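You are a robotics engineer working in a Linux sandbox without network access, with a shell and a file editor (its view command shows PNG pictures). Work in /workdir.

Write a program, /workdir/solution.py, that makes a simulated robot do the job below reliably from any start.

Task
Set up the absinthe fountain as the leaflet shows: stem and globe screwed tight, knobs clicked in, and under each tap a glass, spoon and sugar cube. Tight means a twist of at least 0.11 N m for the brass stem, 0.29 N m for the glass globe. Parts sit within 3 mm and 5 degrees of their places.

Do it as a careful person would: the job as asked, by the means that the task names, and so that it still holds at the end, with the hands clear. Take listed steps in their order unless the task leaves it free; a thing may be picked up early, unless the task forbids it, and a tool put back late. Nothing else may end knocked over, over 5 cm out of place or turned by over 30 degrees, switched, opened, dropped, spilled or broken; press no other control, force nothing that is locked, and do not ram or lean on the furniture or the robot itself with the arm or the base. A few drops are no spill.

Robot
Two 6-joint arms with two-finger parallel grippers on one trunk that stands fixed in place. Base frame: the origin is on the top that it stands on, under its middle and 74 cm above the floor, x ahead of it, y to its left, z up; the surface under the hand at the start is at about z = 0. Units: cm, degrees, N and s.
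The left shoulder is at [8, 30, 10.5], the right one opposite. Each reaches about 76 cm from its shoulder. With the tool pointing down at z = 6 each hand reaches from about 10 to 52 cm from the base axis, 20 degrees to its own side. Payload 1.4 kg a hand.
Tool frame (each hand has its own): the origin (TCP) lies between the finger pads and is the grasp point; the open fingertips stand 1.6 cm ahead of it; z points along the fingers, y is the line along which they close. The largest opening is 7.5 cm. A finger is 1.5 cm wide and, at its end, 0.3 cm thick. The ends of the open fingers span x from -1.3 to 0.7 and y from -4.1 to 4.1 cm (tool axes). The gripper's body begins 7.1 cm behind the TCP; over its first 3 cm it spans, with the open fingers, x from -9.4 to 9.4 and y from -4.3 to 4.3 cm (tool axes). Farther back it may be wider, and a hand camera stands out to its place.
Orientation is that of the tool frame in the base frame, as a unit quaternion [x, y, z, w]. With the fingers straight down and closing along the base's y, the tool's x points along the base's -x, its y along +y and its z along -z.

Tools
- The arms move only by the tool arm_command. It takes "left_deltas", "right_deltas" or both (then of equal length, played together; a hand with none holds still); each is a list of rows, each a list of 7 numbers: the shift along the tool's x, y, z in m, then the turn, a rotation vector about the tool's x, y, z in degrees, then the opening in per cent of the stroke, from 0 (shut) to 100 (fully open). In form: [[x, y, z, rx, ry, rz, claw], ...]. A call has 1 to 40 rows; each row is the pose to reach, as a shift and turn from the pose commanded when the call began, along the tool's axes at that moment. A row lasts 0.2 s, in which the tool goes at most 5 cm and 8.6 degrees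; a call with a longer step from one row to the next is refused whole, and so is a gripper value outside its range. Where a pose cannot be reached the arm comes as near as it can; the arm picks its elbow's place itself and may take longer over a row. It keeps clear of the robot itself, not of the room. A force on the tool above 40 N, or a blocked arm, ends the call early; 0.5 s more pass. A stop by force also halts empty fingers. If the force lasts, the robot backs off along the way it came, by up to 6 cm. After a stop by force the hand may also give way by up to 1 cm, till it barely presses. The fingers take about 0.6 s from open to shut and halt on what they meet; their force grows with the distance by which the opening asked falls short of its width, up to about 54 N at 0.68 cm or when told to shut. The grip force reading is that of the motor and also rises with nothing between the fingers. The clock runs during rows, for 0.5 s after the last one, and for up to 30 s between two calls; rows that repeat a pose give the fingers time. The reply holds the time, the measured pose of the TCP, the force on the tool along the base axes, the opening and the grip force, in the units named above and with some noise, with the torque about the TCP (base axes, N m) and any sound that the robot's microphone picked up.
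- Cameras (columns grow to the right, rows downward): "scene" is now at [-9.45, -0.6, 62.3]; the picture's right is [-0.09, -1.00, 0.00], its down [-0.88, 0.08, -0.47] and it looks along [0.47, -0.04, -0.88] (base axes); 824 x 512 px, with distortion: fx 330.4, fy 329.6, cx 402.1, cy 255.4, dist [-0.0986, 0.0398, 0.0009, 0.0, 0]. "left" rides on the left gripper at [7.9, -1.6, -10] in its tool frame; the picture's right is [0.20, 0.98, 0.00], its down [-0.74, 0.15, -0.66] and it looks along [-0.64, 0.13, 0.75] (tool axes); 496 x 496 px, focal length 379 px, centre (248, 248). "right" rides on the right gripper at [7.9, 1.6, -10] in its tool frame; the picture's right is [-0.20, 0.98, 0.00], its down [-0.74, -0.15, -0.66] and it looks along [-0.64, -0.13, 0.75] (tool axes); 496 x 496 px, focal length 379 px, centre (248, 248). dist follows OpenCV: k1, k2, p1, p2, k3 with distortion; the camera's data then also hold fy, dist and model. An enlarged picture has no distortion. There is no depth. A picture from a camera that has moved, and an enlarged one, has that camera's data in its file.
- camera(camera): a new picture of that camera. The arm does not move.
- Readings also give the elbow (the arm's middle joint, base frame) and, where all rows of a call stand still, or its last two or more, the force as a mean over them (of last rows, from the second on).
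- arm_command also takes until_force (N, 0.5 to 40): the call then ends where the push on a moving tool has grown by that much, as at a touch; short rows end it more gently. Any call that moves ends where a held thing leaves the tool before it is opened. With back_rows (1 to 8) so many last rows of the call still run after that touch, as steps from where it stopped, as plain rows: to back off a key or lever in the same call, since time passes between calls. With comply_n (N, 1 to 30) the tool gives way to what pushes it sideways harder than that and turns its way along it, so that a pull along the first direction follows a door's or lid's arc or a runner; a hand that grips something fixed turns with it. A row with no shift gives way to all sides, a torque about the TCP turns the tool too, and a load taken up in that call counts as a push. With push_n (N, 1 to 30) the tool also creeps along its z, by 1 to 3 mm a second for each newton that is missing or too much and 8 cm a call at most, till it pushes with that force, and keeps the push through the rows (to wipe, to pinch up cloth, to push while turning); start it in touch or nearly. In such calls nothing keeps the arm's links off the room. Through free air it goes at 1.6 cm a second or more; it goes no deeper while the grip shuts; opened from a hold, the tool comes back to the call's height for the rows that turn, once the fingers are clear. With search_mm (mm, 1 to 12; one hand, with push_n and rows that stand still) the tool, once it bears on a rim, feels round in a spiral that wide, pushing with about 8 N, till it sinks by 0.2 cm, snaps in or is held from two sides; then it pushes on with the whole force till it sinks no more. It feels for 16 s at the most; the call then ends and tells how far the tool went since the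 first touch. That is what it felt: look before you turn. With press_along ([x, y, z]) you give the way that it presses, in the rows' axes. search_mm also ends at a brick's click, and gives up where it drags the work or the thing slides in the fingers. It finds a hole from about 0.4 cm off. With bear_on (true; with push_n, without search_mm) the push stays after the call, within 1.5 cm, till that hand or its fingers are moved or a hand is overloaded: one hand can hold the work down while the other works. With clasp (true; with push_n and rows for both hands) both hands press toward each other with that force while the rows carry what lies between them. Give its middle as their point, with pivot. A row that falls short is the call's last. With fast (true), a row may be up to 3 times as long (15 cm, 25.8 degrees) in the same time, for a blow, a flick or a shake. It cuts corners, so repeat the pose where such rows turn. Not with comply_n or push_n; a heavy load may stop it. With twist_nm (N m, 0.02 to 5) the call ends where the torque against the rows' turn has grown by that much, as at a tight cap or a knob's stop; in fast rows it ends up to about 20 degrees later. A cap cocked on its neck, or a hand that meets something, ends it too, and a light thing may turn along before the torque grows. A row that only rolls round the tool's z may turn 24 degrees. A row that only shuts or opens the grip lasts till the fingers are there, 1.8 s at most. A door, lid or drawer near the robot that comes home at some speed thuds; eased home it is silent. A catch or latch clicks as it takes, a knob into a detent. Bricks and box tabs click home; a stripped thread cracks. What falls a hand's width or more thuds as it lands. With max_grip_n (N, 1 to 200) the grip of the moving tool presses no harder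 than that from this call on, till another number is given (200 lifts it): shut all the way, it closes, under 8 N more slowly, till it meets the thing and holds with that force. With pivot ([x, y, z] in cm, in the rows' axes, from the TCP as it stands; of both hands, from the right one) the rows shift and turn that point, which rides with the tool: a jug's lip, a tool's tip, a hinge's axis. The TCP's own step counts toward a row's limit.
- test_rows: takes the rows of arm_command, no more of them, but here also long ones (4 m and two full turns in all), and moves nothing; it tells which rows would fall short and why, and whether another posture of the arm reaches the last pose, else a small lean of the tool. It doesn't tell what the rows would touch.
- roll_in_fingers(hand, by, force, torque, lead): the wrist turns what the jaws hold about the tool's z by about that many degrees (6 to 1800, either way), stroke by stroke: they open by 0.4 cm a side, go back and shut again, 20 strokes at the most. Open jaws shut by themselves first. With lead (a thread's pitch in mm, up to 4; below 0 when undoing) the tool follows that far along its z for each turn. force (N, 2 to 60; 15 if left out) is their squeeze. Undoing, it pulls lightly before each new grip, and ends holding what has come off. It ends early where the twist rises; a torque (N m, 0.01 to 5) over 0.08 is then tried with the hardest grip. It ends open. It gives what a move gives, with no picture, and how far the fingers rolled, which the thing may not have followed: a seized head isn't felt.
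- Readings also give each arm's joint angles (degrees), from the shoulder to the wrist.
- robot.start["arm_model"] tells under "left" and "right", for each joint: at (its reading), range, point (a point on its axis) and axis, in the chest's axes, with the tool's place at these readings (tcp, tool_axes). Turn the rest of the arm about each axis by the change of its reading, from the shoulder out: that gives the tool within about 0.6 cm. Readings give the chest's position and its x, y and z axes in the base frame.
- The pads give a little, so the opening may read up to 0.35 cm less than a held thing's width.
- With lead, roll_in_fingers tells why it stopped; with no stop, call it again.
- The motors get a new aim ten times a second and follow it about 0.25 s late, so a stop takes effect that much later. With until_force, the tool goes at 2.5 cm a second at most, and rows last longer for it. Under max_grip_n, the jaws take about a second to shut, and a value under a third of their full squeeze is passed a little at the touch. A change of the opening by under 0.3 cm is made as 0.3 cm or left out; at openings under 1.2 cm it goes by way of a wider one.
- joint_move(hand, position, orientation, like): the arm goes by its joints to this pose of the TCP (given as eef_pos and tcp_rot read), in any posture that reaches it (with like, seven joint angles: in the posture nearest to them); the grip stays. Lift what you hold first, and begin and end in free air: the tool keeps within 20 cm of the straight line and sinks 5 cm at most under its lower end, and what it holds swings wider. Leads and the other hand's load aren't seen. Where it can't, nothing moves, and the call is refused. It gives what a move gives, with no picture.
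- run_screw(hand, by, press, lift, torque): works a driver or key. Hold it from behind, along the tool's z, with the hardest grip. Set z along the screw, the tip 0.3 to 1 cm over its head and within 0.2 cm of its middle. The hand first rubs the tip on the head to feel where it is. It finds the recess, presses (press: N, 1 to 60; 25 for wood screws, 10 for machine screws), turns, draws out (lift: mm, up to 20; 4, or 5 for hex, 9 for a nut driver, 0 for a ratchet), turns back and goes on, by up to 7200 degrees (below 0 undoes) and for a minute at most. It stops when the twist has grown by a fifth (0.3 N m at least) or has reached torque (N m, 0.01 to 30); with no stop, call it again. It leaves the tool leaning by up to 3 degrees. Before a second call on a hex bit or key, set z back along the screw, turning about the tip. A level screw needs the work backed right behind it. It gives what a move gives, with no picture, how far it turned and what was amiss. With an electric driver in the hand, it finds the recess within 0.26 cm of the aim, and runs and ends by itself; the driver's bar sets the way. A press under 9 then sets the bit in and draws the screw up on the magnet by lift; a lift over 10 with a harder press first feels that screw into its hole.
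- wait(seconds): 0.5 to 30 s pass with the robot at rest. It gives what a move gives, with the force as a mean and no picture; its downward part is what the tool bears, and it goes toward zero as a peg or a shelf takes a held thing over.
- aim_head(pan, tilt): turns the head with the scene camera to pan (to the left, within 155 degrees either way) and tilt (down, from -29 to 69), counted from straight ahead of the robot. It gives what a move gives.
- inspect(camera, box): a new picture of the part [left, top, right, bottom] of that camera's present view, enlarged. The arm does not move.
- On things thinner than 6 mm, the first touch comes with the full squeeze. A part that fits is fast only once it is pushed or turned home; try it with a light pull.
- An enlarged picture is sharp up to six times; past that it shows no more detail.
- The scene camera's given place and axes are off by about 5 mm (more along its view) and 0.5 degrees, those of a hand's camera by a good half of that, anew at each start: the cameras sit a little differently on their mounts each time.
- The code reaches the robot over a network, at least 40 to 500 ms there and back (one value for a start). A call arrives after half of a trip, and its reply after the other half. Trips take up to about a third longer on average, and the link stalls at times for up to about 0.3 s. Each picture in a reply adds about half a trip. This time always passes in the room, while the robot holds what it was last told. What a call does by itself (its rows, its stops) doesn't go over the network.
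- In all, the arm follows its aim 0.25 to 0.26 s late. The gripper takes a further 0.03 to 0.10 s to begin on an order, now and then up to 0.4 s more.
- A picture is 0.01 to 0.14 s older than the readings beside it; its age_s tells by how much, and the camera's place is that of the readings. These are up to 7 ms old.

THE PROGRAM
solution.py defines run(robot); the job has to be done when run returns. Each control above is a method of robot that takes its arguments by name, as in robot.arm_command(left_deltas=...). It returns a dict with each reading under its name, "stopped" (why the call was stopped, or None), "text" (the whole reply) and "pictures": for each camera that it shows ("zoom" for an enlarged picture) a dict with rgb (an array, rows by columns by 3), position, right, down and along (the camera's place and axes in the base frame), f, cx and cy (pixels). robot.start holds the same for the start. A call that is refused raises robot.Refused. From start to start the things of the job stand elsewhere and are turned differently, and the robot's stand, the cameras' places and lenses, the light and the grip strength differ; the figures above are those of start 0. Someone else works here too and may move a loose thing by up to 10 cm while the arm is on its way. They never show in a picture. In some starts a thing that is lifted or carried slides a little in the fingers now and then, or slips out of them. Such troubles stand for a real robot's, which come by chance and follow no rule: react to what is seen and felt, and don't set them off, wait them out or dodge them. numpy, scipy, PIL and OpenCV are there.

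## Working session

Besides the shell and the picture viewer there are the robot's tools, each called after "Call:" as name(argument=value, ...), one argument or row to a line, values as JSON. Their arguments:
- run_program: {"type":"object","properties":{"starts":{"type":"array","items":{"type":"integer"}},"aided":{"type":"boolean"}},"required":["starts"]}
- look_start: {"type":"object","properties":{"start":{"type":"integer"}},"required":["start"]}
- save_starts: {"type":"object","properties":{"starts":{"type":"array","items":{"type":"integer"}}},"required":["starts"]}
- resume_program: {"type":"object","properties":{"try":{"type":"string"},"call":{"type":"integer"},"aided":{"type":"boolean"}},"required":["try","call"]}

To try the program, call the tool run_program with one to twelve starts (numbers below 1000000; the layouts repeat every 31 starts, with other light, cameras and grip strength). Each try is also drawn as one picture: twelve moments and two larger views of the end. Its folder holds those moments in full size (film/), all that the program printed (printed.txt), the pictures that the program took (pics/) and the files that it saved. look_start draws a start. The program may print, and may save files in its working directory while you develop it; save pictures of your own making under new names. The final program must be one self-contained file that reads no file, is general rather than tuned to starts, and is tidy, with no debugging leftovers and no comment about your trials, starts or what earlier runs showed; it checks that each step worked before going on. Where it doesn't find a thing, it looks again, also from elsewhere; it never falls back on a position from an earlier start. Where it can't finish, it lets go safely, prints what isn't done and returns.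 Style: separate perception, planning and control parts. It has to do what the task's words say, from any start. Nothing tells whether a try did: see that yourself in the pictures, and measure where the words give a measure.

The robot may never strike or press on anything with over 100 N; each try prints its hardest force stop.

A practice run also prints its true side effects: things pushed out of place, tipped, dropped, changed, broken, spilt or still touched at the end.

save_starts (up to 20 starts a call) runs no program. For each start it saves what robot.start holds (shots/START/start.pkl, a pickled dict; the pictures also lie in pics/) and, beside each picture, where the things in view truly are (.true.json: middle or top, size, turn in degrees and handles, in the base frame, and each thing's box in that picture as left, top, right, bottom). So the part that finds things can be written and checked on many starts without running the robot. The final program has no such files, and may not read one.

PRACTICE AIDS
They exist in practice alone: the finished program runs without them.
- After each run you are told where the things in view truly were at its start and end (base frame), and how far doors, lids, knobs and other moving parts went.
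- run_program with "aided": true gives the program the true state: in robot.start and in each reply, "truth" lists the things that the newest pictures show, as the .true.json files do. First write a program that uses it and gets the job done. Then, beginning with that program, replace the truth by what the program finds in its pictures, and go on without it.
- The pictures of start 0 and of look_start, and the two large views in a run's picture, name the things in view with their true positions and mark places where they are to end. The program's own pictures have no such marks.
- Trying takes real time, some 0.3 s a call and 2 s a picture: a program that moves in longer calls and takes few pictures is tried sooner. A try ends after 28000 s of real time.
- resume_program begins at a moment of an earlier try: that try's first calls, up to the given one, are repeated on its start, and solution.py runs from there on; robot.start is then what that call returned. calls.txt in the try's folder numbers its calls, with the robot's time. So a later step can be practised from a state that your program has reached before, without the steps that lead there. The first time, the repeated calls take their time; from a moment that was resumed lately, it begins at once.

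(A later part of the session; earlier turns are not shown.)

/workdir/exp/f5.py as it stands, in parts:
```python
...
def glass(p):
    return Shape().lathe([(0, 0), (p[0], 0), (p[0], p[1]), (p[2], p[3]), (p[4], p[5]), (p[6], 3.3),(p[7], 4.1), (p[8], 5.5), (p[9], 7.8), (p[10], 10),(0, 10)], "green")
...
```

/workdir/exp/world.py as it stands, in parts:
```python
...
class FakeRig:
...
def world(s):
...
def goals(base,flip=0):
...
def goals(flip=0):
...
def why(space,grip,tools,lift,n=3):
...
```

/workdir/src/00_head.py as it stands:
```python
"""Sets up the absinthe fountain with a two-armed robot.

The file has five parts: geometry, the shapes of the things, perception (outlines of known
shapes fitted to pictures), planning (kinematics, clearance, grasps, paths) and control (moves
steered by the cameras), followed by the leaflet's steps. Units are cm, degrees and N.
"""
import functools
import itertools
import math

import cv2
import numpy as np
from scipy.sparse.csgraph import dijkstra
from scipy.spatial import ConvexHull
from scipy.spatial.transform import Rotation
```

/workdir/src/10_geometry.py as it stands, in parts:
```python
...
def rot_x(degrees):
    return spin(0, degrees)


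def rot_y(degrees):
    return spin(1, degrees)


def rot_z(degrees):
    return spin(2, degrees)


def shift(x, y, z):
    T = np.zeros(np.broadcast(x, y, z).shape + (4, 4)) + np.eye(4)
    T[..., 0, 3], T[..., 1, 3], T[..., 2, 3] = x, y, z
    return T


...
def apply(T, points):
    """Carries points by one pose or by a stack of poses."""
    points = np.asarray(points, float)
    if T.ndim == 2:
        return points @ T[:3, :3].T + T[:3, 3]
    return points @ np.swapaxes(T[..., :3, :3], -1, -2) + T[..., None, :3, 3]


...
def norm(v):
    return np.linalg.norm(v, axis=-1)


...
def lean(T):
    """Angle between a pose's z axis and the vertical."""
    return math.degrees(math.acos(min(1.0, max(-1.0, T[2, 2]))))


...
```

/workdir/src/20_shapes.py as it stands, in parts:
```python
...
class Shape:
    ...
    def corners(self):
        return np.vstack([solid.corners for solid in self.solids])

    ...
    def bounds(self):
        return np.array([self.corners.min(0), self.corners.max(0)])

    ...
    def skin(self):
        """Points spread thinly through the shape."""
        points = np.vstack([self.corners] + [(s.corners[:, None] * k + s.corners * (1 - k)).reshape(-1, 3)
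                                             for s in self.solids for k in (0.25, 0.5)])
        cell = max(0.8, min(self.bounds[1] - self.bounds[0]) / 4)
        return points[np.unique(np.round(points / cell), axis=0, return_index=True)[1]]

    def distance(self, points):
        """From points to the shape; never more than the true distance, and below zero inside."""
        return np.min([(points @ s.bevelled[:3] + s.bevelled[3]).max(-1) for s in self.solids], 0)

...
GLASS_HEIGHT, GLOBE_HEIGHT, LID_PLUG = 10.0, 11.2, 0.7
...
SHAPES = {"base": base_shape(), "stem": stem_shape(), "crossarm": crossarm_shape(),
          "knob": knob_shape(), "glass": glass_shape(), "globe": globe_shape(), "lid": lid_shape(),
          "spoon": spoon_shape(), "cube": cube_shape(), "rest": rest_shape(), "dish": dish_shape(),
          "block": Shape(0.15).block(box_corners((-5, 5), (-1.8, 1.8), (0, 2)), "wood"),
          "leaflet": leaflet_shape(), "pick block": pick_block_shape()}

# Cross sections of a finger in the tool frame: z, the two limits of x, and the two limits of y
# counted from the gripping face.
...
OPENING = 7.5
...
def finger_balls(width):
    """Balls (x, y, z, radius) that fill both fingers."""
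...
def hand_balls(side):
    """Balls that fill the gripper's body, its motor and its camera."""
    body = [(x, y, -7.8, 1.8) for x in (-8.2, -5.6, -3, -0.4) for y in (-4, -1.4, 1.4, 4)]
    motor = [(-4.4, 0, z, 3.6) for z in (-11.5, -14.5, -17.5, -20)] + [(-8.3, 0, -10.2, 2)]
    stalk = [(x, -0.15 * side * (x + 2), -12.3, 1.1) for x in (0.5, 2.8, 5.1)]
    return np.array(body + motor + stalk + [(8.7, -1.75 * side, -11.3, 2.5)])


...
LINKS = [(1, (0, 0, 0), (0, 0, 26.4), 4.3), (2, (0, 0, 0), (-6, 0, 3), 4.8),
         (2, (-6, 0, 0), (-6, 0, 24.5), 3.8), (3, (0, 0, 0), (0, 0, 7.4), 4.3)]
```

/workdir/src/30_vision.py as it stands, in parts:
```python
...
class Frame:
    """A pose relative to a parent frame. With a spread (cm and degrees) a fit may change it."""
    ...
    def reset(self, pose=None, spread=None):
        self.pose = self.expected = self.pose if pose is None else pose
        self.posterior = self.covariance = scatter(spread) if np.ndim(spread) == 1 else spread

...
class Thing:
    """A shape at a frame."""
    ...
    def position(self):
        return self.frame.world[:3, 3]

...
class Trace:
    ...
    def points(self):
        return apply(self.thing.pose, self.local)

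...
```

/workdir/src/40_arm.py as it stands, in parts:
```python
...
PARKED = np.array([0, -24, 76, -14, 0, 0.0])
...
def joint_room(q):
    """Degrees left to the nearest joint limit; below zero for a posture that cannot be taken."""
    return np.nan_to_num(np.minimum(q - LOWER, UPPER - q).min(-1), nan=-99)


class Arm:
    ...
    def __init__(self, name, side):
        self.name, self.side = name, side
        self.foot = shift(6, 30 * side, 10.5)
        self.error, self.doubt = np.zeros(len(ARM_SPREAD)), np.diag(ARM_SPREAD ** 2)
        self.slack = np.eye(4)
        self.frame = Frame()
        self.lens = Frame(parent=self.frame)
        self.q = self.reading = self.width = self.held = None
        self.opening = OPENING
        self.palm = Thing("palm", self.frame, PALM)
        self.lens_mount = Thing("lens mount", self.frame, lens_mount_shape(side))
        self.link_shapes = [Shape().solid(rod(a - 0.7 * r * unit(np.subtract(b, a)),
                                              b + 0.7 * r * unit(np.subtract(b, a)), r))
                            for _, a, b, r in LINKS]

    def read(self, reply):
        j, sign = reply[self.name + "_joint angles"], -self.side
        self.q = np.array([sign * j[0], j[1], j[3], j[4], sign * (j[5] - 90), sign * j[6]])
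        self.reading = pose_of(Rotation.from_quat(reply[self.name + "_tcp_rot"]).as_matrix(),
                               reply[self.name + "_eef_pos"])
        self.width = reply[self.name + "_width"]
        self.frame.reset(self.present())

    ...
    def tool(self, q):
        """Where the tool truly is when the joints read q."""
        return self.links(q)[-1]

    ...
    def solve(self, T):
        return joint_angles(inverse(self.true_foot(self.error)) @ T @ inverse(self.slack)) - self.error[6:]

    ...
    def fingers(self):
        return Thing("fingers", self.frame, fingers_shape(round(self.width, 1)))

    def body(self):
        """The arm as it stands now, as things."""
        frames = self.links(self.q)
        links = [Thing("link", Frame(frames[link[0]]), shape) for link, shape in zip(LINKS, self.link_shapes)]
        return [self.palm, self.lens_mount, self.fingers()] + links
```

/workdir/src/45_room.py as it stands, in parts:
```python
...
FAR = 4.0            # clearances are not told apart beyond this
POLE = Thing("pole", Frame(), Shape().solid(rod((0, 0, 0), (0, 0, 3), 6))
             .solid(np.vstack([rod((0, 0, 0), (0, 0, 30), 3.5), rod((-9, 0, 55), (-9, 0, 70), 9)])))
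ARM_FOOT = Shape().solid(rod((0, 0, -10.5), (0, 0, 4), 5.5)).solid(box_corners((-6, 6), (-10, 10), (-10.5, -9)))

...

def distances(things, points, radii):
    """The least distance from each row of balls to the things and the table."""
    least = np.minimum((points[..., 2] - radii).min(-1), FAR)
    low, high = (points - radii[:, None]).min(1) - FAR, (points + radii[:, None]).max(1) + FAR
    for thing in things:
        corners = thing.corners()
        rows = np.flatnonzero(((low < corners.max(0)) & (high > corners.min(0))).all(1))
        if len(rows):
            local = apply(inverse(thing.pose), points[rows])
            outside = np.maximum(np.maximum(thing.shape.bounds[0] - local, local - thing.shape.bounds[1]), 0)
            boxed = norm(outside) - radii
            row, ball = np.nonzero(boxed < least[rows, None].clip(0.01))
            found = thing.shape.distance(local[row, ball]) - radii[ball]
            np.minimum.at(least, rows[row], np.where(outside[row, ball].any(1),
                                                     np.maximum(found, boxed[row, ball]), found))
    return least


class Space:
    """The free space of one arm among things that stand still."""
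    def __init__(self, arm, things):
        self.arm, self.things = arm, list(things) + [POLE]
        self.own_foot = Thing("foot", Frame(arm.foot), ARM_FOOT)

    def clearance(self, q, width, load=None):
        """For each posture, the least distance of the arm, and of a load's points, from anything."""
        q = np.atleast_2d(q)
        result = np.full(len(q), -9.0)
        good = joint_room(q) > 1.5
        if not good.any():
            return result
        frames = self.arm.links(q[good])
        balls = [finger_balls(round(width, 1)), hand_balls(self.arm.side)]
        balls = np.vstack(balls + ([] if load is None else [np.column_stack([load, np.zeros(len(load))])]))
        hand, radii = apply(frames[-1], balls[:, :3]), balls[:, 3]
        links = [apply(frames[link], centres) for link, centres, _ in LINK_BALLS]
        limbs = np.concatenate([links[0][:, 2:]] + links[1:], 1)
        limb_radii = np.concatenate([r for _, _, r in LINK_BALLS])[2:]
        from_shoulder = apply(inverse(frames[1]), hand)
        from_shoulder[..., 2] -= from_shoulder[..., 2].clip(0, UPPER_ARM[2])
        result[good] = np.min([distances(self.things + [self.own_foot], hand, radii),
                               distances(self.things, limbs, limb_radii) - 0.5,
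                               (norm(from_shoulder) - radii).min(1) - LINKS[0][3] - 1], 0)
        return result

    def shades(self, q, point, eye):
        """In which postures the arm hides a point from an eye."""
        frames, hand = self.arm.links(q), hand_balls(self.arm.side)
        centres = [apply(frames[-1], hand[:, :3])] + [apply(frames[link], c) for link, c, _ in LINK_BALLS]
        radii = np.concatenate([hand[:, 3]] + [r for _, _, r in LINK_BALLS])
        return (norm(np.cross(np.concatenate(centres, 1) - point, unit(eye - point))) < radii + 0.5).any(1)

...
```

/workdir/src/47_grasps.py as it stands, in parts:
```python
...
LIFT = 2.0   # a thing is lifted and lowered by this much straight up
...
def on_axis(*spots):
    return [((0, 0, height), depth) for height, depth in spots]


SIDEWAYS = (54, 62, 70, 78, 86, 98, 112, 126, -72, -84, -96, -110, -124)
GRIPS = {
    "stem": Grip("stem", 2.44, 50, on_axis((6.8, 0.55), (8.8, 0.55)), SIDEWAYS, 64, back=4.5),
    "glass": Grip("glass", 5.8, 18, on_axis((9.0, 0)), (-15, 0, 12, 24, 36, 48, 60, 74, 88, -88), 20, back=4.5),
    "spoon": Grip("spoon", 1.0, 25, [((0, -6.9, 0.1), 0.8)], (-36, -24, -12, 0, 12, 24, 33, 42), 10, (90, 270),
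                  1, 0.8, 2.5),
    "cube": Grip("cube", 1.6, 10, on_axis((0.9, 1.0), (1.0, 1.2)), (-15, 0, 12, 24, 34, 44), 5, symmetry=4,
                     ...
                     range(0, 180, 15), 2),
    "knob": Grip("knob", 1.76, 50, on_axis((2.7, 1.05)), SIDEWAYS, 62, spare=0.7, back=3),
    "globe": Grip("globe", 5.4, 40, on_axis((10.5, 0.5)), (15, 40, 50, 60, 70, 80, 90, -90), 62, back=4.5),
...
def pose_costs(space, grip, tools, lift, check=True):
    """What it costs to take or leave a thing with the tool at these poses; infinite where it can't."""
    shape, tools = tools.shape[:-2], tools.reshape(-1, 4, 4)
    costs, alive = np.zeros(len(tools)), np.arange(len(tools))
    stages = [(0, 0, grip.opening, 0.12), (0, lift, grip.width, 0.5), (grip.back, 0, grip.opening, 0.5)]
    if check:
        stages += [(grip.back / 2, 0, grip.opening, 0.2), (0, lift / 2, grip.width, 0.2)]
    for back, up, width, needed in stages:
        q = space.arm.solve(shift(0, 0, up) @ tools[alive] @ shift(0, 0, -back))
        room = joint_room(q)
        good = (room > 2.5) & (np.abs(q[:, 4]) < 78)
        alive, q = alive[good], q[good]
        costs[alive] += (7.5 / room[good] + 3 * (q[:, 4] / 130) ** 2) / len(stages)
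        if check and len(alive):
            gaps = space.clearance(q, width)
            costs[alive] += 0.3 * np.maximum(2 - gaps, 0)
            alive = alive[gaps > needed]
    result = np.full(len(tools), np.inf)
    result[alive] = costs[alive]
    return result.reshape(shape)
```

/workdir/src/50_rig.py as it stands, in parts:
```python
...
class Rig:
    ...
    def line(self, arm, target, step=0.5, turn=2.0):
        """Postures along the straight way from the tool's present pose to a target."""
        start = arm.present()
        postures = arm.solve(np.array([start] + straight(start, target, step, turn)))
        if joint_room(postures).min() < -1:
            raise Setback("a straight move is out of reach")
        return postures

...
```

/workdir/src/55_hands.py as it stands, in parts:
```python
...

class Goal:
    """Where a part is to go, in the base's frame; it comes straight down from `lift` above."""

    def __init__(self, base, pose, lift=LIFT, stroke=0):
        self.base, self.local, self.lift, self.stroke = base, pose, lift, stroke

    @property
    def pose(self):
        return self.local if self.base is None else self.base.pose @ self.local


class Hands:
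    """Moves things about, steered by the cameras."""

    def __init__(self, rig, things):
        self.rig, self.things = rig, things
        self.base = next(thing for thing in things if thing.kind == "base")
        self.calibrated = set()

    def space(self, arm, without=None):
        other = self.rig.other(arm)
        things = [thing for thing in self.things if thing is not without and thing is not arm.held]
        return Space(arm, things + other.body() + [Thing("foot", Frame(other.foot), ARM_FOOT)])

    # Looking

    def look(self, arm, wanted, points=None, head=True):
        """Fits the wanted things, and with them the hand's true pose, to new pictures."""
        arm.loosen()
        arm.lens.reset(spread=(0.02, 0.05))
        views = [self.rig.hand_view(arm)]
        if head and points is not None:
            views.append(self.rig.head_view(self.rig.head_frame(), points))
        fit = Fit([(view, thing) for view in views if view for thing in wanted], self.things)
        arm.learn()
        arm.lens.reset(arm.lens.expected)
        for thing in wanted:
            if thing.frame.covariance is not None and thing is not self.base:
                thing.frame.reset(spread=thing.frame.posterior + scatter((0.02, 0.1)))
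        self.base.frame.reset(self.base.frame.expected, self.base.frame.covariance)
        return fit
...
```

```bash
cd /workdir; python - <<'E'
p='src/45_room.py'; s=open(p).read()
s=s.replace('''def distances(things, points, radii):
    """The least distance from each row of balls to the things and the table."""
    least = np.minimum((points[..., 2] - radii).min(-1), FAR)
''','''def distances(things, points, radii, floor=0):
    """The least distance from each row of balls to the things and the table."""
    least = np.minimum((points[..., 2] - radii).min(-1) - floor, FAR)
''').replace("LINKS[0][3] - 1]","LINKS[0][3]]")
open(p,'w').write(s)
p='src/47_grasps.py'; s=open(p).read()
s=s.replace('on_axis((2.7, 1.05)), SIDEWAYS','on_axis((2.7, 1.05), (2.7, 1.28)), SIDEWAYS').replace("(0, 0, grip.opening, 0.12)","(0, 0, grip.opening, 0.08)")
s+='''

class Goal:
    """Where a thing is to go: equally good poses, on the base if one is given, each with a cost.

    The thing comes straight down from `lift` above.
    """

    def __init__(self, poses, base=None, lift=LIFT, costs=0):
        self.local, self.base, self.lift = np.reshape(poses, (-1, 4, 4)), base, lift
        self.costs = np.broadcast_to(costs, len(self.local))

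    @property
    def poses(self):
        return self.local if self.base is None else self.base.pose @ self.local

    @property
    def pose(self):
        return self.poses[0]

    def only(self, index):
        return Goal(self.local[index], self.base, self.lift)


class Planner:
    """Finds how a thing gets to its goal: with which arm and grasp, and by which stops on the table."""

    def __init__(self, arms, things, table, eye):
        self.arms, self.things, self.table, self.eye = arms, things, table, eye

    def space(self, arm, without=None):
        """The arm's free space while the other arm is parked."""
        other = self.arms[arm is self.arms[0]]
        return Space(arm, [thing for thing in self.things if thing is not without] + other.parked_body())

    def goal_costs(self, space, grip, goal, grasps):
        """The cost of each grasp (rows) at each of a goal's poses (columns)."""
        tools = goal.poses @ grasps[:, None]
        costs = pose_costs(space, grip, tools, goal.lift) + goal.costs
        good = np.isfinite(costs)
        if good.any():
            costs[good] += 1.5 * space.shades(space.arm.solve(tools[good]), goal.pose[:3, 3], self.eye)
        return costs

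    def stops(self, thing):
        """Poses in which a thing could be set down on the table, clear of everything else."""
        others = [other for other in self.things if other is not thing] + [POLE]
        others += [arm.pedestal for arm in self.arms]
        round_about = len(GRIPS[thing.kind].turns)
        attitudes = [RESTS[thing.kind][0]]
        if thing.corners()[:, 2].min() < 0.2 and abs(lean(thing.pose) - lean(attitudes[0])) > 20:
            attitudes.append(shift(*-thing.middle[:2], 0) @ thing.pose)
        turned = [rot_z(yaw) @ attitude for attitude in attitudes
                  for yaw in range(0, 360 // round_about if lean(attitude) < 1 else 360, 30)]
        poses = (shift(*self.table.T, 0)[:, None] @ np.array(turned)).reshape(-1, 4, 4)
        outline = thing.shape.skin[::len(thing.shape.skin) // 30 + 1]
        return poses[distances(others, apply(poses, outline), np.zeros(len(outline)), -FAR) > 2.5]

    def route(self, thing, goal, stops=None):
        """The cost of the best way to the goal and its first leg (arm, grasp, where to), or None."""
        grip = GRIPS[thing.kind]
        spaces = [self.space(arm, thing) for arm in self.arms]
        taking = np.vstack([pose_costs(space, grip, thing.pose @ grip.poses, LIFT) for space in spaces])
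        leaving = np.vstack([self.goal_costs(space, grip, goal, grip.poses[:, 0]) for space in spaces])
        holding = np.tile(grip.costs, len(spaces))
        first, last = taking.min(1) + holding, leaving.min(1)

        def leg(hold, where):
            arm, row = divmod(hold, len(grip.poses))
            return self.arms[arm], grip.poses[row, taking[hold].argmin()], where

        if np.isfinite(first + last).any():
            return (first + last).min(), leg((first + last).argmin(), goal)
        if np.isinf(first).all() or np.isinf(last).all():
            return None
        stops = self.stops(thing) if stops is None else stops
        if not len(stops):
            return None
        detour = 5 + 0.02 * (norm(stops[:, :3, 3] - thing.position) + norm(stops[:, :3, 3] - goal.pose[:3, 3]))
        links = np.hstack([stop_costs(space, grip, stops, False) for space in spaces])
        checked = set()
        for _ in range(80):
            cost, holds, halts = cheapest_chain(first, last, holding, links, detour)
            if np.isinf(cost):
                break
            if checked.issuperset(halts):
                return cost, leg(holds[0], Goal(stops[halts[0]] @ grip.turns))
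            for halt in set(halts) - checked:
                links[halt] = np.hstack([stop_costs(space, grip, stops[[halt]], True) for space in spaces])
                detour += 0.6 * (norm(stops[:, :3, 3] - stops[halt, :3, 3]) < 7)
                detour[halt] -= 0.6
                checked.add(halt)
        return None


def stop_costs(space, grip, stops, check):
    """The cost of each grasp (columns) at each stop (rows)."""
    costs = np.full((len(stops), len(grip.poses)), np.inf)
    balls = np.vstack([finger_balls(grip.opening), hand_balls(space.arm.side)])
    _, firsts, attitude = np.unique(stops[:, 2].round(2) + 0, axis=0, return_index=True, return_inverse=True)
    for index, first in enumerate(firsts):
        above = (apply(stops[first] @ grip.poses, balls[:, :3])[..., 2] - balls[:, 3]).min(-1) > 0.05
        if above.all(1).any() and len(grip.turns) > 12 and not check:
            above[:, 1::2] = False
        rows, turns = np.nonzero(above)
        chosen = np.flatnonzero(attitude.ravel() == index)
        found = pose_costs(space, grip, stops[chosen, None] @ grip.poses[rows, turns], LIFT, check)
        np.minimum.at(costs, (chosen[:, None], rows), found)
    return costs


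def cheapest_chain(first, last, holding, links, detour, most=3):
    """The cheapest run of holds from first to last, changing at stops: its cost, holds and stops."""
    reached, trail, best = first, [], (np.inf, [], [])
    for _ in range(most):
        arrivals = reached + links
        departures = (arrivals.min(1) + detour)[:, None] + links + holding
        trail.append((arrivals.argmin(1), departures.argmin(0)))
        reached = departures.min(0)
        if (reached + last).min() < best[0]:
            holds, halts = [(reached + last).argmin()], []
            for came_with, halted_at in reversed(trail):
                halts.insert(0, halted_at[holds[0]])
                holds.insert(0, came_with[halts[0]])
            best = (reached + last).min(), holds, halts
    return best
'''
open(p,'w').write(s)
p='src/40_arm.py'; s=open(p).read()
s=s[:s.index("    def body(self):")]+'''    def _body(self, q, frame):
        frames = self.links(q)
        links = [Thing("link", Frame(frames[link[0]]), shape) for link, shape in zip(LINKS, self.link_shapes)]
        hand = [Thing(part.kind, frame, part.shape) for part in (self.palm, self.lens_mount, self.fingers())]
        return hand + links + [self.pedestal]

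    def body(self):
        """The arm as it stands now, as things."""
        return self._body(self.q, self.frame)

    def parked_body(self):
        return self._body(PARKED, Frame(self.tool(PARKED)))
'''
s=s.replace('''        self.lens_mount =''','''        self.pedestal = Thing("pedestal", Frame(self.foot), PEDESTAL)
        self.lens_mount =''')
open(p,'w').write(s)
p='src/45_room.py'; s=open(p).read()
i=s.index('ARM_FOOT = '); j=s.index('\n',i); line=s[i:j+1]; s=s.replace(line,'')
s=s.replace('''        self.own_foot = Thing("foot", Frame(arm.foot), ARM_FOOT)\n''','').replace('self.own_foot','self.arm.pedestal')
open(p,'w').write(s)
p='src/20_shapes.py'; s=open(p).read()
s+=line.replace('ARM_FOOT','PEDESTAL')
s=s.replace('''# Cross sections of a finger''','''

def resting_poses(shape, leans):
    """Poses in which a shape lies on the table, on the faces of its hull nearest to these leans."""
    planes, poses = ConvexHull(shape.corners).equations, []
    for degrees in leans:
        down = -rot_y(degrees)[2, :3]
        down = planes[(planes[:, :3] @ down).argmax(), :3]
        pose = rot_y(math.degrees(math.atan2(math.hypot(*down[:2]), -down[2])))
        middle = apply(pose, shape.bounds.mean(0))
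        poses.append(shift(-middle[0], -middle[1], -apply(pose, shape.corners)[:, 2].min()) @ pose)
    return poses


# How each part may lie on the table; the first way is the usual one.
RESTS = {kind: resting_poses(SHAPES[kind], leans) for kind, leans in {
    "stem": (90, 0), "knob": (90,), "glass": (0, 90), "spoon": (0,), "cube": (0,), "crossarm": (0,),
    "globe": (0,), "lid": (0,)}.items()}

# Cross sections of a finger''')
open(p,'w').write(s)
p='src/55_hands.py'; s=open(p).read()
s=s[:s.index('class Goal:')]+s[s.index('class Hands:'):]
open(p,'w').write(s)
E
cat >> exp/world.py <<'E'
def table_of(things):
    pts=np.array([t.position[:2] for t in things if t.kind in GRIPS or t.kind in('base','block','rest','dish')]); h=ConvexHull(pts).equations
    g=np.array(list(itertools.product(np.arange(14,52,4.),np.arange(-100,100,4.))))
    return g[(g@h[:,:2].T+h[:,2]).max(1)<3]
def goal_of(base,kind,P,lift):
    t=GRIPS[kind].turns
    if kind=='lid': return Goal([P@shift(0,0,2.8*np.sin(np.radians(l)))@t@rot_y(-l) for l in(0,6,12)],base,lift,np.repeat([0,2,5],36))
    return Goal(P@t,base,lift)
E
cat > exp/feas3.py <<'E'
from world import *
print({k:[(round(lean(p),1),p[:3,3]) for p in v] for k,v in RESTS.items() if k in('stem','knob','glass')})
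seed=int(sys.argv[1]); rng=np.random.default_rng(seed)
for s in range(16):
    rig=FakeRig(); things=world(s); base=things[0]; done=[]; out=[]; t0=time.time()
    for th in things:
        if th.kind=='knob' or (seed and th.kind=='stem' and 0): th.frame.reset(shift(*th.middle[:2],0)@rot_z(rng.uniform(0,360))@RESTS[th.kind][0])
    PL=Planner(rig.arms,things,table_of(things),np.array([-9,0,62.]))
    flip=180 if s in(2,5,6,8,9,13,14) else 0
    for kind,P,lift in goals(flip):
        ths=[t for t in things if t.kind==kind and t not in done]
        if not ths: continue
        th=ths[0]; goal=goal_of(base,kind,P,lift); txt=''
        for i in range(5):
            r=PL.route(th,goal,np.zeros((0,4,4)) if kind=='spoon' else None)
            if r is None: txt+='!!!'; break
            cost,(arm,grasp,where)=r; txt+=arm.name[0]
            if where is goal: break
            th.frame.reset(where.pose)
        done.append(th); th.frame.reset(base.pose@P); out.append(kind[:3]+':'+txt)
    print('%2d'%s,*out,'%.1fs'%(time.time()-t0))
E
export OMP_NUM_THREADS=1 OPENBLAS_NUM_THREADS=1; (PYTHONPATH=$PYTHONPATH:exp:. python exp/feas3.py 1 > /tmp/f1.txt 2>&1 &  PYTHONPATH=$PYTHONPATH:exp:. python exp/feas3.py 0; wait); cat /tmp/f1.txt | grep '!!\|Err'
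```

```text
{'stem': [(90.5, array([-8.15,  0.  ,  1.58])), (0.0, array([0., 0., 0.]))], 'knob': [(90.5, array([-1.8 ,  0.  ,  0.89]))], 'glass': [(0.0, array([0., 0., 0.])), (87.7, array([-5.  ,  0.  ,  2.49]))]}
 0 ste:rr gla:l gla:l spo:r spo:r cub:r cub:r cro:r kno:r kno:r glo:l lid:l 1.5s
 1 ste:r gla:l gla:r spo:r spo:r cub:r cub:l cro:r kno:rr kno:r glo:r lid:l 4.0s
 2 ste:l gla:l gla:l spo:l spo:l cub:l cub:l cro:l kno:r kno:r glo:l lid:l 0.9s
 3 ste:r gla:l gla:r spo:r spo:r cub:r cub:r cro:r kno:l kno:r glo:l lid:l 1.0s
 4 ste:r gla:r gla:l spo:r spo:r cub:r cub:l cro:r kno:rr kno:r glo:l lid:r 3.2s
 5 ste:r gla:l gla:l spo:l spo:l cub:l cub:l cro:l kno:r kno:l glo:l lid:l 0.8s
 6 ste:r gla:l gla:l spo:l spo:l cub:l cub:l cro:r kno:r kno:r glo:l lid:l 0.9s
 7 ste:r gla:r gla:r spo:r spo:r cub:r cub:r cro:r kno:!!! kno:!!! glo:r lid:r 5.9s
 8 ste:r gla:l gla:l spo:l spo:l cub:l cub:l cro:r kno:r kno:r glo:l lid:l 1.3s
 9 ste:rr gla:r gla:r spo:r spo:r cub:l cub:l cro:r kno:r kno:r glo:r lid:l 2.0s
10 ste:ll gla:l gla:r spo:r spo:r cub:l cub:l cro:r kno:r kno:rr glo:r lid:l 4.9s
11 ste:r gla:r gla:r spo:r spo:r cub:r cub:r cro:r kno:!!! kno:r glo:r lid:r 0.8s
12 ste:r gla:l gla:r spo:r spo:r cub:r cub:r cro:r kno:r kno:r glo:r lid:l 1.5s
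13 ste:r gla:l gla:l spo:l spo:l cub:l cub:l cro:r kno:r kno:!!! glo:lr lid:lr 5.5s
14 ste:l gla:l gla:l spo:l spo:l cub:!!! cub:r cro:r kno:r kno:rr glo:l lid:r 4.5s
15 ste:r gla:l gla:r spo:r spo:r cub:l cub:r cro:r kno:r kno:r glo:r lid:r 1.1s
 7 ste:r gla:r gla:r spo:r spo:r cub:r cub:r cro:r kno:r kno:!!! glo:r lid:r 1.0s
 8 ste:r gla:l gla:l spo:l spo:l cub:l cub:l cro:r kno:l kno:!!! glo:l lid:l 1.2s
11 ste:r gla:r gla:r spo:r spo:r cub:r cub:r cro:r kno:!!! kno:r glo:r lid:r 0.9s
13 ste:r gla:l gla:l spo:l spo:l cub:l cub:l cro:r kno:!!! kno:l glo:lr lid:lr 3.3s
14 ste:l gla:l gla:l spo:l spo:l cub:!!! cub:r cro:r kno:rr kno:!!! glo:l lid:r 4.1s
15 ste:r gla:l gla:r spo:r spo:r cub:l cub:r cro:r kno:r kno:!!! glo:r lid:r 3.6s
```

```bash
cd /workdir; cat > exp/feas2.py <<'E'
from world import *
for s,want in((7,(8,9)),(8,(9,)),(11,(8,)),(13,(8,9)),(14,(5,9)),(15,(9,))):
    rig=FakeRig(); things=world(s); base=things[0]; done=[]; PL=Planner(rig.arms,things,table_of(things),np.array([-9,0,62.]))
    for i,(kind,P,lift) in enumerate(goals(180 if s in(2,5,6,8,9,13,14) else 0)):
        ths=[t for t in things if t.kind==kind and t not in done]
        if not ths: continue
        th=ths[0]; grip=GRIPS[kind]
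        if i in want:
            goal=goal_of(base,kind,P,lift)
            print(s,kind,th.middle,goal.pose[:3,3],'goal ok',[int(np.isfinite(PL.goal_costs(PL.space(a,th),grip,goal,grip.poses[:,0])).any(1).sum()) for a in rig.arms],'stops',len(PL.stops(th)))
            c=th.middle
            if kind=='knob':
                for name,P2 in(('now',PL),('start',Planner(rig.arms,[t for t in world(s) if norm(t.middle-c)>.5],None,None))):
                    o=''
                    for yaw in range(0,360,15):
                        T=shift(*c[:2],0)@rot_z(yaw)@RESTS['knob'][0]
                        o+='.lrB'[sum((k+1)*np.isfinite(pose_costs(P2.space(a,th),grip,T@grip.poses,LIFT)).any() for k,a in enumerate(rig.arms))]
                    print('   ',o,name)
            else:
                for arm in rig.arms: why(PL.space(arm,th),grip,goal.pose@grip.poses,lift,2); why(PL.space(arm,th),grip,th.pose@grip.poses,lift,2)
        done.append(th); th.frame.reset(base.pose@P)
E
time PYTHONPATH=$PYTHONPATH:exp:. python exp/feas2.py | sed 's/np.float64//g;s/np.int64//g'
```

```text
7 knob [ 14.7 -20.3   0.9] [ 32.6  -11.3   17.25] goal ok [14, 14] stops 792
    BBB.lBBBBBBBBBB.lBBBBBBB now
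    BBBBBBBBBBBBBBBBBBBBBBBB start
7 knob [ 21.3 -30.    0.9] [ 32.6  -26.3   17.25] goal ok [11, 12] stops 840
    ....rrrrrr......rrrrrr.. now
    rrrBrrrrrrrrrrrrrrrrrrrr start
8 knob [42.3 11.5  0.9] [32.83  3.6  17.25] goal ok [14, 14] stops 848
    .llllllr.....rllll...l.. now
    BBBBBBBBBlBBBBBBBBBBBlBB start
11 knob [ 23.8 -90.4   0.9] [ 15.7  -50.1   17.25] goal ok [0, 8] stops 1124
    ...........r............ now
    ...........r............ start
13 knob [11.7  3.5  0.9] [18.96 28.7  17.25] goal ok [0, 12] stops 1154
    BB..rBBBBBBBB...BBlBBBBB now
    BBBBBBBBBBBBBBBBBBBBBBBB start
13 knob [30.3 27.7  0.9] [18.44 13.7  17.25] goal ok [4, 14] stops 1190
    llllllllllll.lllllllllll now
    llllllllllllllllllllllll start
14 cube [47.9 14.8  1.2] [33.67 13.9  12.3 ] goal ok [9, 2] stops 181
     left (7, 2) room 1.9 [0.61 2.11 3.11] [ -23.    6.   93.   80.   -0. -112.] own 3.50 []
     left (6, 2) room 9.8 [0.53 2.03 2.94] [ -15.    2.  102.   72.   15. -104.] own 3.50 [((0.5), 'spoon')]
     left (7, 2) room 16.4 [0.61 0.16 0.16] [ -14.   38.   70.   72.   -0. -100.] own 3.50 [((0.2), 'spoon')]
     left (1, 2) room 17.0 [0.31 0.16 0.16] [ -14.   39.   72.   69.   -0. -100.] own 2.21 [((0.2), 'spoon')]
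     right (10, 2) room 22.4 [0.33 1.32 2.26] [ 54.  39.  51.  61. -19. -30.] own 3.50 [((0.5), 'glass'), ((0.3), 'spoon')]
     right (11, 1) room 6.8 [0.28 1.78 2.08] [67. 47. 40. 74. 40. 61.] own 3.50 [((0.5), 'glass'), ((0.3), 'spoon')]
     right (5, 2) room 16.2 [-0.48 -0.41  0.67] [ 41.  61.  42.  42. -29. -36.] own 0.44 [((-0.5), 'spoon'), ((0.0), 'dish'), ((0.1), 'rest')]
     right (11, 2) room 16.4 [-0.57 -0.24  0.88] [ 41.  61.  42.  42. -30. -36.] own 0.68 [((-0.6), 'spoon'), ((0.3), 'dish'), ((0.3), 'rest')]
14 knob [ 15.  -34.4   0.9] [33.37 -3.4  17.25] goal ok [14, 14] stops 830
    .rrrrrrrrr....rrrrrrrrr. now
    .rrrrrrrrr....rrrrrrrrr. start
15 knob [ 23.5 -30.5   0.9] [ 31.8  -17.6   17.25] goal ok [12, 12] stops 1085
    rrrrrrrrrrrrrrrrrrrrrrrr now
    rrrrrrrrrrrrrrrrrrrrrrrr start
real	0m14.754s
user	0m20.319s
sys	0m0.165s
```

```bash
cd /workdir; cat > src/47_grasps.py <<'E'


# ------------------------------------------------------------------------------------------------
# Planning: grasps and stops
# ------------------------------------------------------------------------------------------------

LIFT = 2.0   # a thing is lifted and lowered by this much straight up

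# The turns about its axis that leave each part looking the same.
TURNS = {kind: rot_z(np.arange(0, 360, step)) for kind, step in {
    "stem": 10, "glass": 10, "spoon": 360, "cube": 90, "crossarm": 180, "knob": 10, "globe": 10, "lid": 10}.items()}


class Grip:
    """A family of grasps on one kind of thing: tool poses in the thing's frame.

    A spot is a point of the thing and how far ahead of the grasp point it lies. Tilts count from
    fingers that point down the thing's axis. Each row of `poses` is one grasp, repeated for all the
    thing's like turns. The open hand comes and goes by `back`. A grip that is not `firm` only
    serves to move a thing about on the table.
    """

    def __init__(self, kind, width, force, spots, tilts, best_tilt, ways=(np.eye(4),), spare=0.9, back=3.5,
                 firm=True):
        self.width, self.force, self.opening = width, force, min(OPENING, width + 2 * spare)
        self.back, self.firm = back, firm
        shut, opened = finger_balls(width), np.vstack([finger_balls(self.opening), hand_balls(1)])
        poses, costs = [], []
        for (rank, (spot, depth)), tilt, way in itertools.product(enumerate(spots), tilts, ways):
            pose = shift(*spot) @ way @ rot_y(180 - tilt) @ shift(0, 0, -depth)
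            gaps = [(SHAPES[kind].distance(apply(pose, b[:, :3])) - b[:, 3]).min() for b in (shut, opened)]
            if (gaps[0] > -0.1 or not firm) and gaps[1] > 0.2:
                poses.append(TURNS[kind] @ pose)
                costs.append(min(abs(tilt - best_tilt) / 30, 1.5) + 0.5 * rank + 4 * (not firm))
        self.poses, self.costs = np.array(poses), np.array(costs)


def on_axis(*spots):
    return [((0, 0, height), depth) for height, depth in spots]


SIDEWAYS = (54, 62, 70, 78, 86, 98, 112, 126, -72, -84, -96, -110, -124)
GRIPS = {
    "stem": [Grip("stem", 2.44, 50, on_axis((6.8, 0.55), (8.8, 0.55)), SIDEWAYS, 64, back=4.5)],
    "glass": [Grip("glass", 5.8, 18, on_axis((9.0, 0)), (-15, 0, 12, 24, 36, 48, 60, 74, 88, -88), 20, back=4.5)],
    "spoon": [Grip("spoon", 1.0, 25, [((0, -6.9, 0.1), 0.8)], (-36, -24, -12, 0, 12, 24, 33, 42), 10,
                   rot_z([90, 270]), 0.8, 2.5)],
    "cube": [Grip("cube", 1.6, 10, on_axis((0.9, 1.0), (1.0, 1.2)), (-15, 0, 12, 24, 34, 44), 5, spare=0.55,
                  back=2.5)],
    "crossarm": [Grip("crossarm", 3.3, 40, on_axis((1.9, 0.3), (2.5, 1.1)), (10, 24, 34, 43, 50), 35,
                      rot_z(range(0, 180, 15)))],
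    "knob": [Grip("knob", 1.76, 50, on_axis((2.7, 1.05), (2.7, 1.28)), SIDEWAYS, 62, spare=0.7, back=3),
             Grip("knob", 1.9, 20, on_axis((2.7, 1.28)), (75, 100, 128), 90, rot_x([-30, 30, 150, 210]), 1.0, 3, False),
             Grip("knob", 3.6, 20, on_axis((1.8, 1.28)), (75, 100, 128), 90, rot_x([-90, 90]), 0.7, 3, False)],
    "globe": [Grip("globe", 5.4, 40, on_axis((10.5, 0.5)), (15, 40, 50, 60, 70, 80, 90, -90), 62, back=4.5)],
    "lid": [Grip("lid", 1.56, 35, on_axis((3.15, 0.95), (3.3, 1.2)), (0, 20, 40, 48, 52, 56), 50, back=2.5)],
}
TWISTS = {
    "stem": Grip("stem", 2.44, 50, on_axis((6.8, 0.3), (8.8, 0.3)), (36, 44, 52, 60, 70, 80), 55, back=4),
    "globe": Grip("globe", 5.4, 40, on_axis((10.5, 0.3)), (40, 48, 56, 64, 72, 80), 60, back=4),
}


def pose_costs(space, grip, tools, lift):
    """What it costs to take or leave a thing with the tool at these poses; infinite where it can't."""
    shape, tools = tools.shape[:-2], tools.reshape(-1, 4, 4)
    stages = [(0, 0, grip.opening, 0.08), (0, lift, grip.width, 0.5), (grip.back, 0, grip.opening, 0.5),
              (grip.back / 2, 0, grip.opening, 0.2), (0, lift / 2, grip.width, 0.2)]
    balls = np.vstack([finger_balls(grip.opening)[:8], hand_balls(space.arm.side)[[0, 3, -1]]])
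    alive = np.flatnonzero((tools[:, 2, :3] @ balls[:, :3].T + tools[:, 2, 3:] > balls[:, 3]).all(1))
    costs = np.zeros(len(tools))
    for check in (False, True):
        for back, up, width, needed in stages if check else stages[:3]:
            q = space.arm.solve(shift(0, 0, up) @ tools[alive] @ shift(0, 0, -back))
            room = np.minimum(joint_room(q), 81 - np.nan_to_num(np.abs(q[:, 4])))
            alive, q, room = alive[room > 2.5], q[room > 2.5], room[room > 2.5]
            if check and len(alive):
                gaps = space.clearance(q, width)
                costs[alive] += 1.5 / room + (q[:, 4] / 170) ** 2 + 0.3 * np.maximum(2 - gaps, 0)
                alive = alive[gaps > needed]
    result = np.full(len(tools), np.inf)
    result[alive] = costs[alive]
    return result.reshape(shape)


class Goal:
    """Where a thing is to go: equally good poses, on the base if one is given, each with a cost.

    The thing comes straight down from `lift` above.
    """

    def __init__(self, poses, base=None, lift=LIFT, costs=0):
        self.local, self.base, self.lift = np.reshape(poses, (-1, 4, 4)), base, lift
        self.costs = np.broadcast_to(costs, len(self.local))

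    @property
    def poses(self):
        return self.local if self.base is None else self.base.pose @ self.local

    @property
    def pose(self):
        return self.poses[0]

    def only(self, index):
        return Goal(self.local[index], self.base, self.lift)


Hold = collections.namedtuple("Hold", "arm grip grasp")
Route = collections.namedtuple("Route", "cost hold first_stop")


def cheapest_chain(first, last, holding, links, detour):
    """The cheapest run of holds that changes at up to three stops: its cost, first hold and stops."""
    reached, trail, best = first, [], (np.inf, None, [])
    for _ in range(3):
        arrivals = reached + links
        departures = (arrivals.min(1) + detour)[:, None] + links + holding
        trail.append((arrivals.argmin(1), departures.argmin(0)))
        reached = departures.min(0)
        if (reached + last).min() < best[0]:
            hold, halts = (reached + last).argmin(), []
            for came_with, halted_at in reversed(trail):
                halts.insert(0, halted_at[hold])
                hold = came_with[halts[0]]
            best = (reached + last).min(), hold, halts
    return best


class Planner:
    """Finds how a thing gets to its goal: with which arm and grasp, and by which stops on the table."""

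    def __init__(self, arms, things, table, eye):
        self.arms, self.things, self.table, self.eye = arms, things, table, eye

    def space(self, arm, without=None):
        """The arm's free space while the other arm is parked."""
        other = self.arms[arm is self.arms[0]]
        return Space(arm, [thing for thing in self.things if thing is not without] + other.parked_body())

    def goal_costs(self, space, grip, goal, grasps):
        """The cost of each grasp (rows) at each of a goal's poses (columns)."""
        tools = goal.poses @ grasps[:, None]
        costs = pose_costs(space, grip, tools, goal.lift) + goal.costs
        good = np.isfinite(costs)
        if good.any() and goal.base:
            costs[good] += 1.5 * space.shades(space.arm.solve(tools[good]), goal.pose[:3, 3], self.eye)
        return costs if grip.firm or not goal.base else costs + np.inf

    def stops(self, thing, goal):
        """Poses in which a thing could be set down on the way, the handiest first, and their costs."""
        others = [other for other in self.things if other is not thing]
        if thing.kind == "spoon":
            poses = [glass.pose @ rot_z(yaw) @ shift(0, 0, GLASS_HEIGHT) for glass in others
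                     if glass.kind == "glass" and lean(glass.pose) < 5 for yaw in range(0, 360, 20)]
            others, margin = [other for other in others if other.kind != "glass"], 0.8
        else:
            attitudes = RESTS[thing.kind][:1]
            attitudes += [rest for rest in RESTS[thing.kind][1:] if abs(lean(rest) - lean(thing.pose)) < 20]
            turned = [rot_z(yaw) @ attitude for attitude in attitudes
                      for yaw in range(0, 360 // len(TURNS[thing.kind]) if lean(attitude) < 1 else 360, 30)]
            poses = shift(*self.table.T, 0)[:, None] @ np.array(turned)
            others, margin = others + [POLE] + [arm.pedestal for arm in self.arms], 2.5
        poses = np.reshape(poses, (-1, 4, 4))
        outline = thing.shape.skin[::len(thing.shape.skin) // 30 + 1]
        poses = poses[distances(others, apply(poses, outline), np.zeros(len(outline)), -FAR) > margin]
        costs = 5 + 0.02 * (norm(poses[:, :3, 3] - thing.position) + norm(poses[:, :3, 3] - goal.pose[:3, 3]))
        order = np.argsort(costs + np.random.default_rng(0).exponential(1.5, len(costs)))
        return poses[order], costs[order]

    def route(self, thing, goal, by_stops=True, held=None):
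        """The best way to the goal, or None. With a hold given, the thing is in the hand already."""
        spaces = {arm: self.space(arm, thing) for arm in self.arms}
        families = [(arm, grip, grip.poses[:, 0]) for arm in self.arms for grip in GRIPS[thing.kind]]
        holding = np.concatenate([grip.costs for _, grip, _ in families])
        holds, first = [], []
        for arm, grip, _ in families:
            costs = pose_costs(spaces[arm], grip, thing.pose @ grip.poses, LIFT) + (np.inf if held else 0)
            holds += [Hold(arm, grip, row[turn]) for row, turn in zip(grip.poses, costs.argmin(1))]
            first += list(costs.min(1) + grip.costs)
        if held:
            families.append((held.arm, held.grip, held.grasp[None]))
            holds, first, holding = holds + [held], first + [0], np.append(holding, np.inf)

        def leaving(where):
            return np.concatenate([self.goal_costs(spaces[arm], grip, where, grasps)
                                   for arm, grip, grasps in families])

        first, last = np.array(first), leaving(goal).min(1)
        if np.isfinite(first + last).any():
            return Route((first + last).min(), holds[(first + last).argmin()], goal)
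        if not by_stops or np.isinf(first).all() or np.isinf(last).all():
            return None
        (stops, detours), turns = self.stops(thing, goal), TURNS[thing.kind]
        links, cost = np.zeros((0, len(holds))), np.inf
        while len(links) < min(len(stops), 600):
            costs = leaving(Goal(stops[len(links):len(links) + 40, None] @ turns))
            links = np.vstack([links, costs.reshape(len(holds), -1, len(turns)).min(2).T])
            cost, hold, halts = cheapest_chain(first, last, holding, links, detours[:len(links)])
            if np.isfinite(cost) and len(links) >= 120 * len(halts) - 40:
                break
        return Route(cost, holds[hold], Goal(stops[halts[0]] @ turns)) if np.isfinite(cost) else None
E
sed -i 's/^import functools/import collections\nimport functools/' src/00_head.py
sed -i 's/t=GRIPS\[kind\].turns/t=TURNS[kind]/' exp/world.py
sed -i "s/r=PL.route(th,goal,.*/r=PL.route(th,goal)/; s/cost,(arm,grasp,where)=r; txt+=arm.name\[0\]/cost,(arm,grip,grasp),where=r; txt+=arm.name[0] if grip.firm else arm.name[0].upper()/" exp/feas3.py
export OMP_NUM_THREADS=1 OPENBLAS_NUM_THREADS=1; (PYTHONPATH=$PYTHONPATH:exp:. python exp/feas3.py 1 > /tmp/f1.txt 2>&1 &  PYTHONPATH=$PYTHONPATH:exp:. python exp/feas3.py 0; wait); cat /tmp/f1.txt | grep '!!\|Err\|L\|R'
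```

```text
{'stem': [(90.5, array([-8.15,  0.  ,  1.58])), (0.0, array([0., 0., 0.]))], 'knob': [(90.5, array([-1.8 ,  0.  ,  0.89]))], 'glass': [(0.0, array([0., 0., 0.])), (87.7, array([-5.  ,  0.  ,  2.49]))]}
 0 ste:rr gla:l gla:l spo:r spo:r cub:r cub:r cro:r kno:r kno:r glo:l lid:l 1.7s
 1 ste:r gla:l gla:r spo:r spo:r cub:r cub:l cro:r kno:rr kno:r glo:r lid:l 2.8s
 2 ste:l gla:l gla:l spo:l spo:l cub:l cub:l cro:l kno:r kno:r glo:l lid:l 1.2s
 3 ste:r gla:l gla:r spo:r spo:r cub:r cub:r cro:r kno:l kno:r glo:l lid:l 1.2s
 4 ste:r gla:r gla:l spo:r spo:r cub:r cub:l cro:r kno:rr kno:r glo:l lid:r 2.5s
 5 ste:r gla:l gla:l spo:l spo:l cub:l cub:l cro:l kno:r kno:l glo:l lid:l 1.0s
 6 ste:r gla:l gla:l spo:l spo:l cub:l cub:l cro:r kno:r kno:r glo:l lid:l 1.0s
 7 ste:r gla:r gla:r spo:r spo:r cub:r cub:r cro:r kno:rr kno:rr glo:r lid:r 4.3s
 8 ste:r gla:l gla:l spo:l spo:l cub:l cub:l cro:r kno:r kno:r glo:l lid:l 1.1s
 9 ste:rr gla:r gla:r spo:r spo:r cub:l cub:l cro:r kno:r kno:r glo:r lid:l 1.5s
10 ste:lr gla:l gla:r spo:r spo:r cub:l cub:l cro:r kno:r kno:rr glo:r lid:l 3.3s
11 ste:r gla:r gla:r spo:r spo:r cub:r cub:r cro:r kno:!!! kno:r glo:r lid:r 0.7s
12 ste:r gla:l gla:r spo:r spo:r cub:r cub:r cro:r kno:r kno:r glo:r lid:l 1.4s
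13 ste:r gla:l gla:l spo:l spo:l cub:l cub:l cro:r kno:r kno:lr glo:lr lid:lr 6.9s
14 ste:l gla:l gla:l spo:l spo:l cub:!!! cub:r cro:r kno:r kno:rr glo:l lid:r 2.9s
15 ste:r gla:l gla:r spo:r spo:r cub:l cub:r cro:r kno:r kno:r glo:r lid:r 1.3s
 7 ste:r gla:r gla:r spo:r spo:r cub:r cub:r cro:r kno:r kno:Rr glo:r lid:r 2.4s
 8 ste:r gla:l gla:l spo:l spo:l cub:l cub:l cro:r kno:l kno:Ll glo:l lid:l 3.1s
11 ste:r gla:r gla:r spo:r spo:r cub:r cub:r cro:r kno:Rr kno:r glo:r lid:r 1.5s
13 ste:r gla:l gla:l spo:l spo:l cub:l cub:l cro:r kno:Lr kno:l glo:lr lid:lr 7.4s
14 ste:l gla:l gla:l spo:l spo:l cub:!!! cub:r cro:r kno:rl kno:Rr glo:l lid:r 5.0s
```

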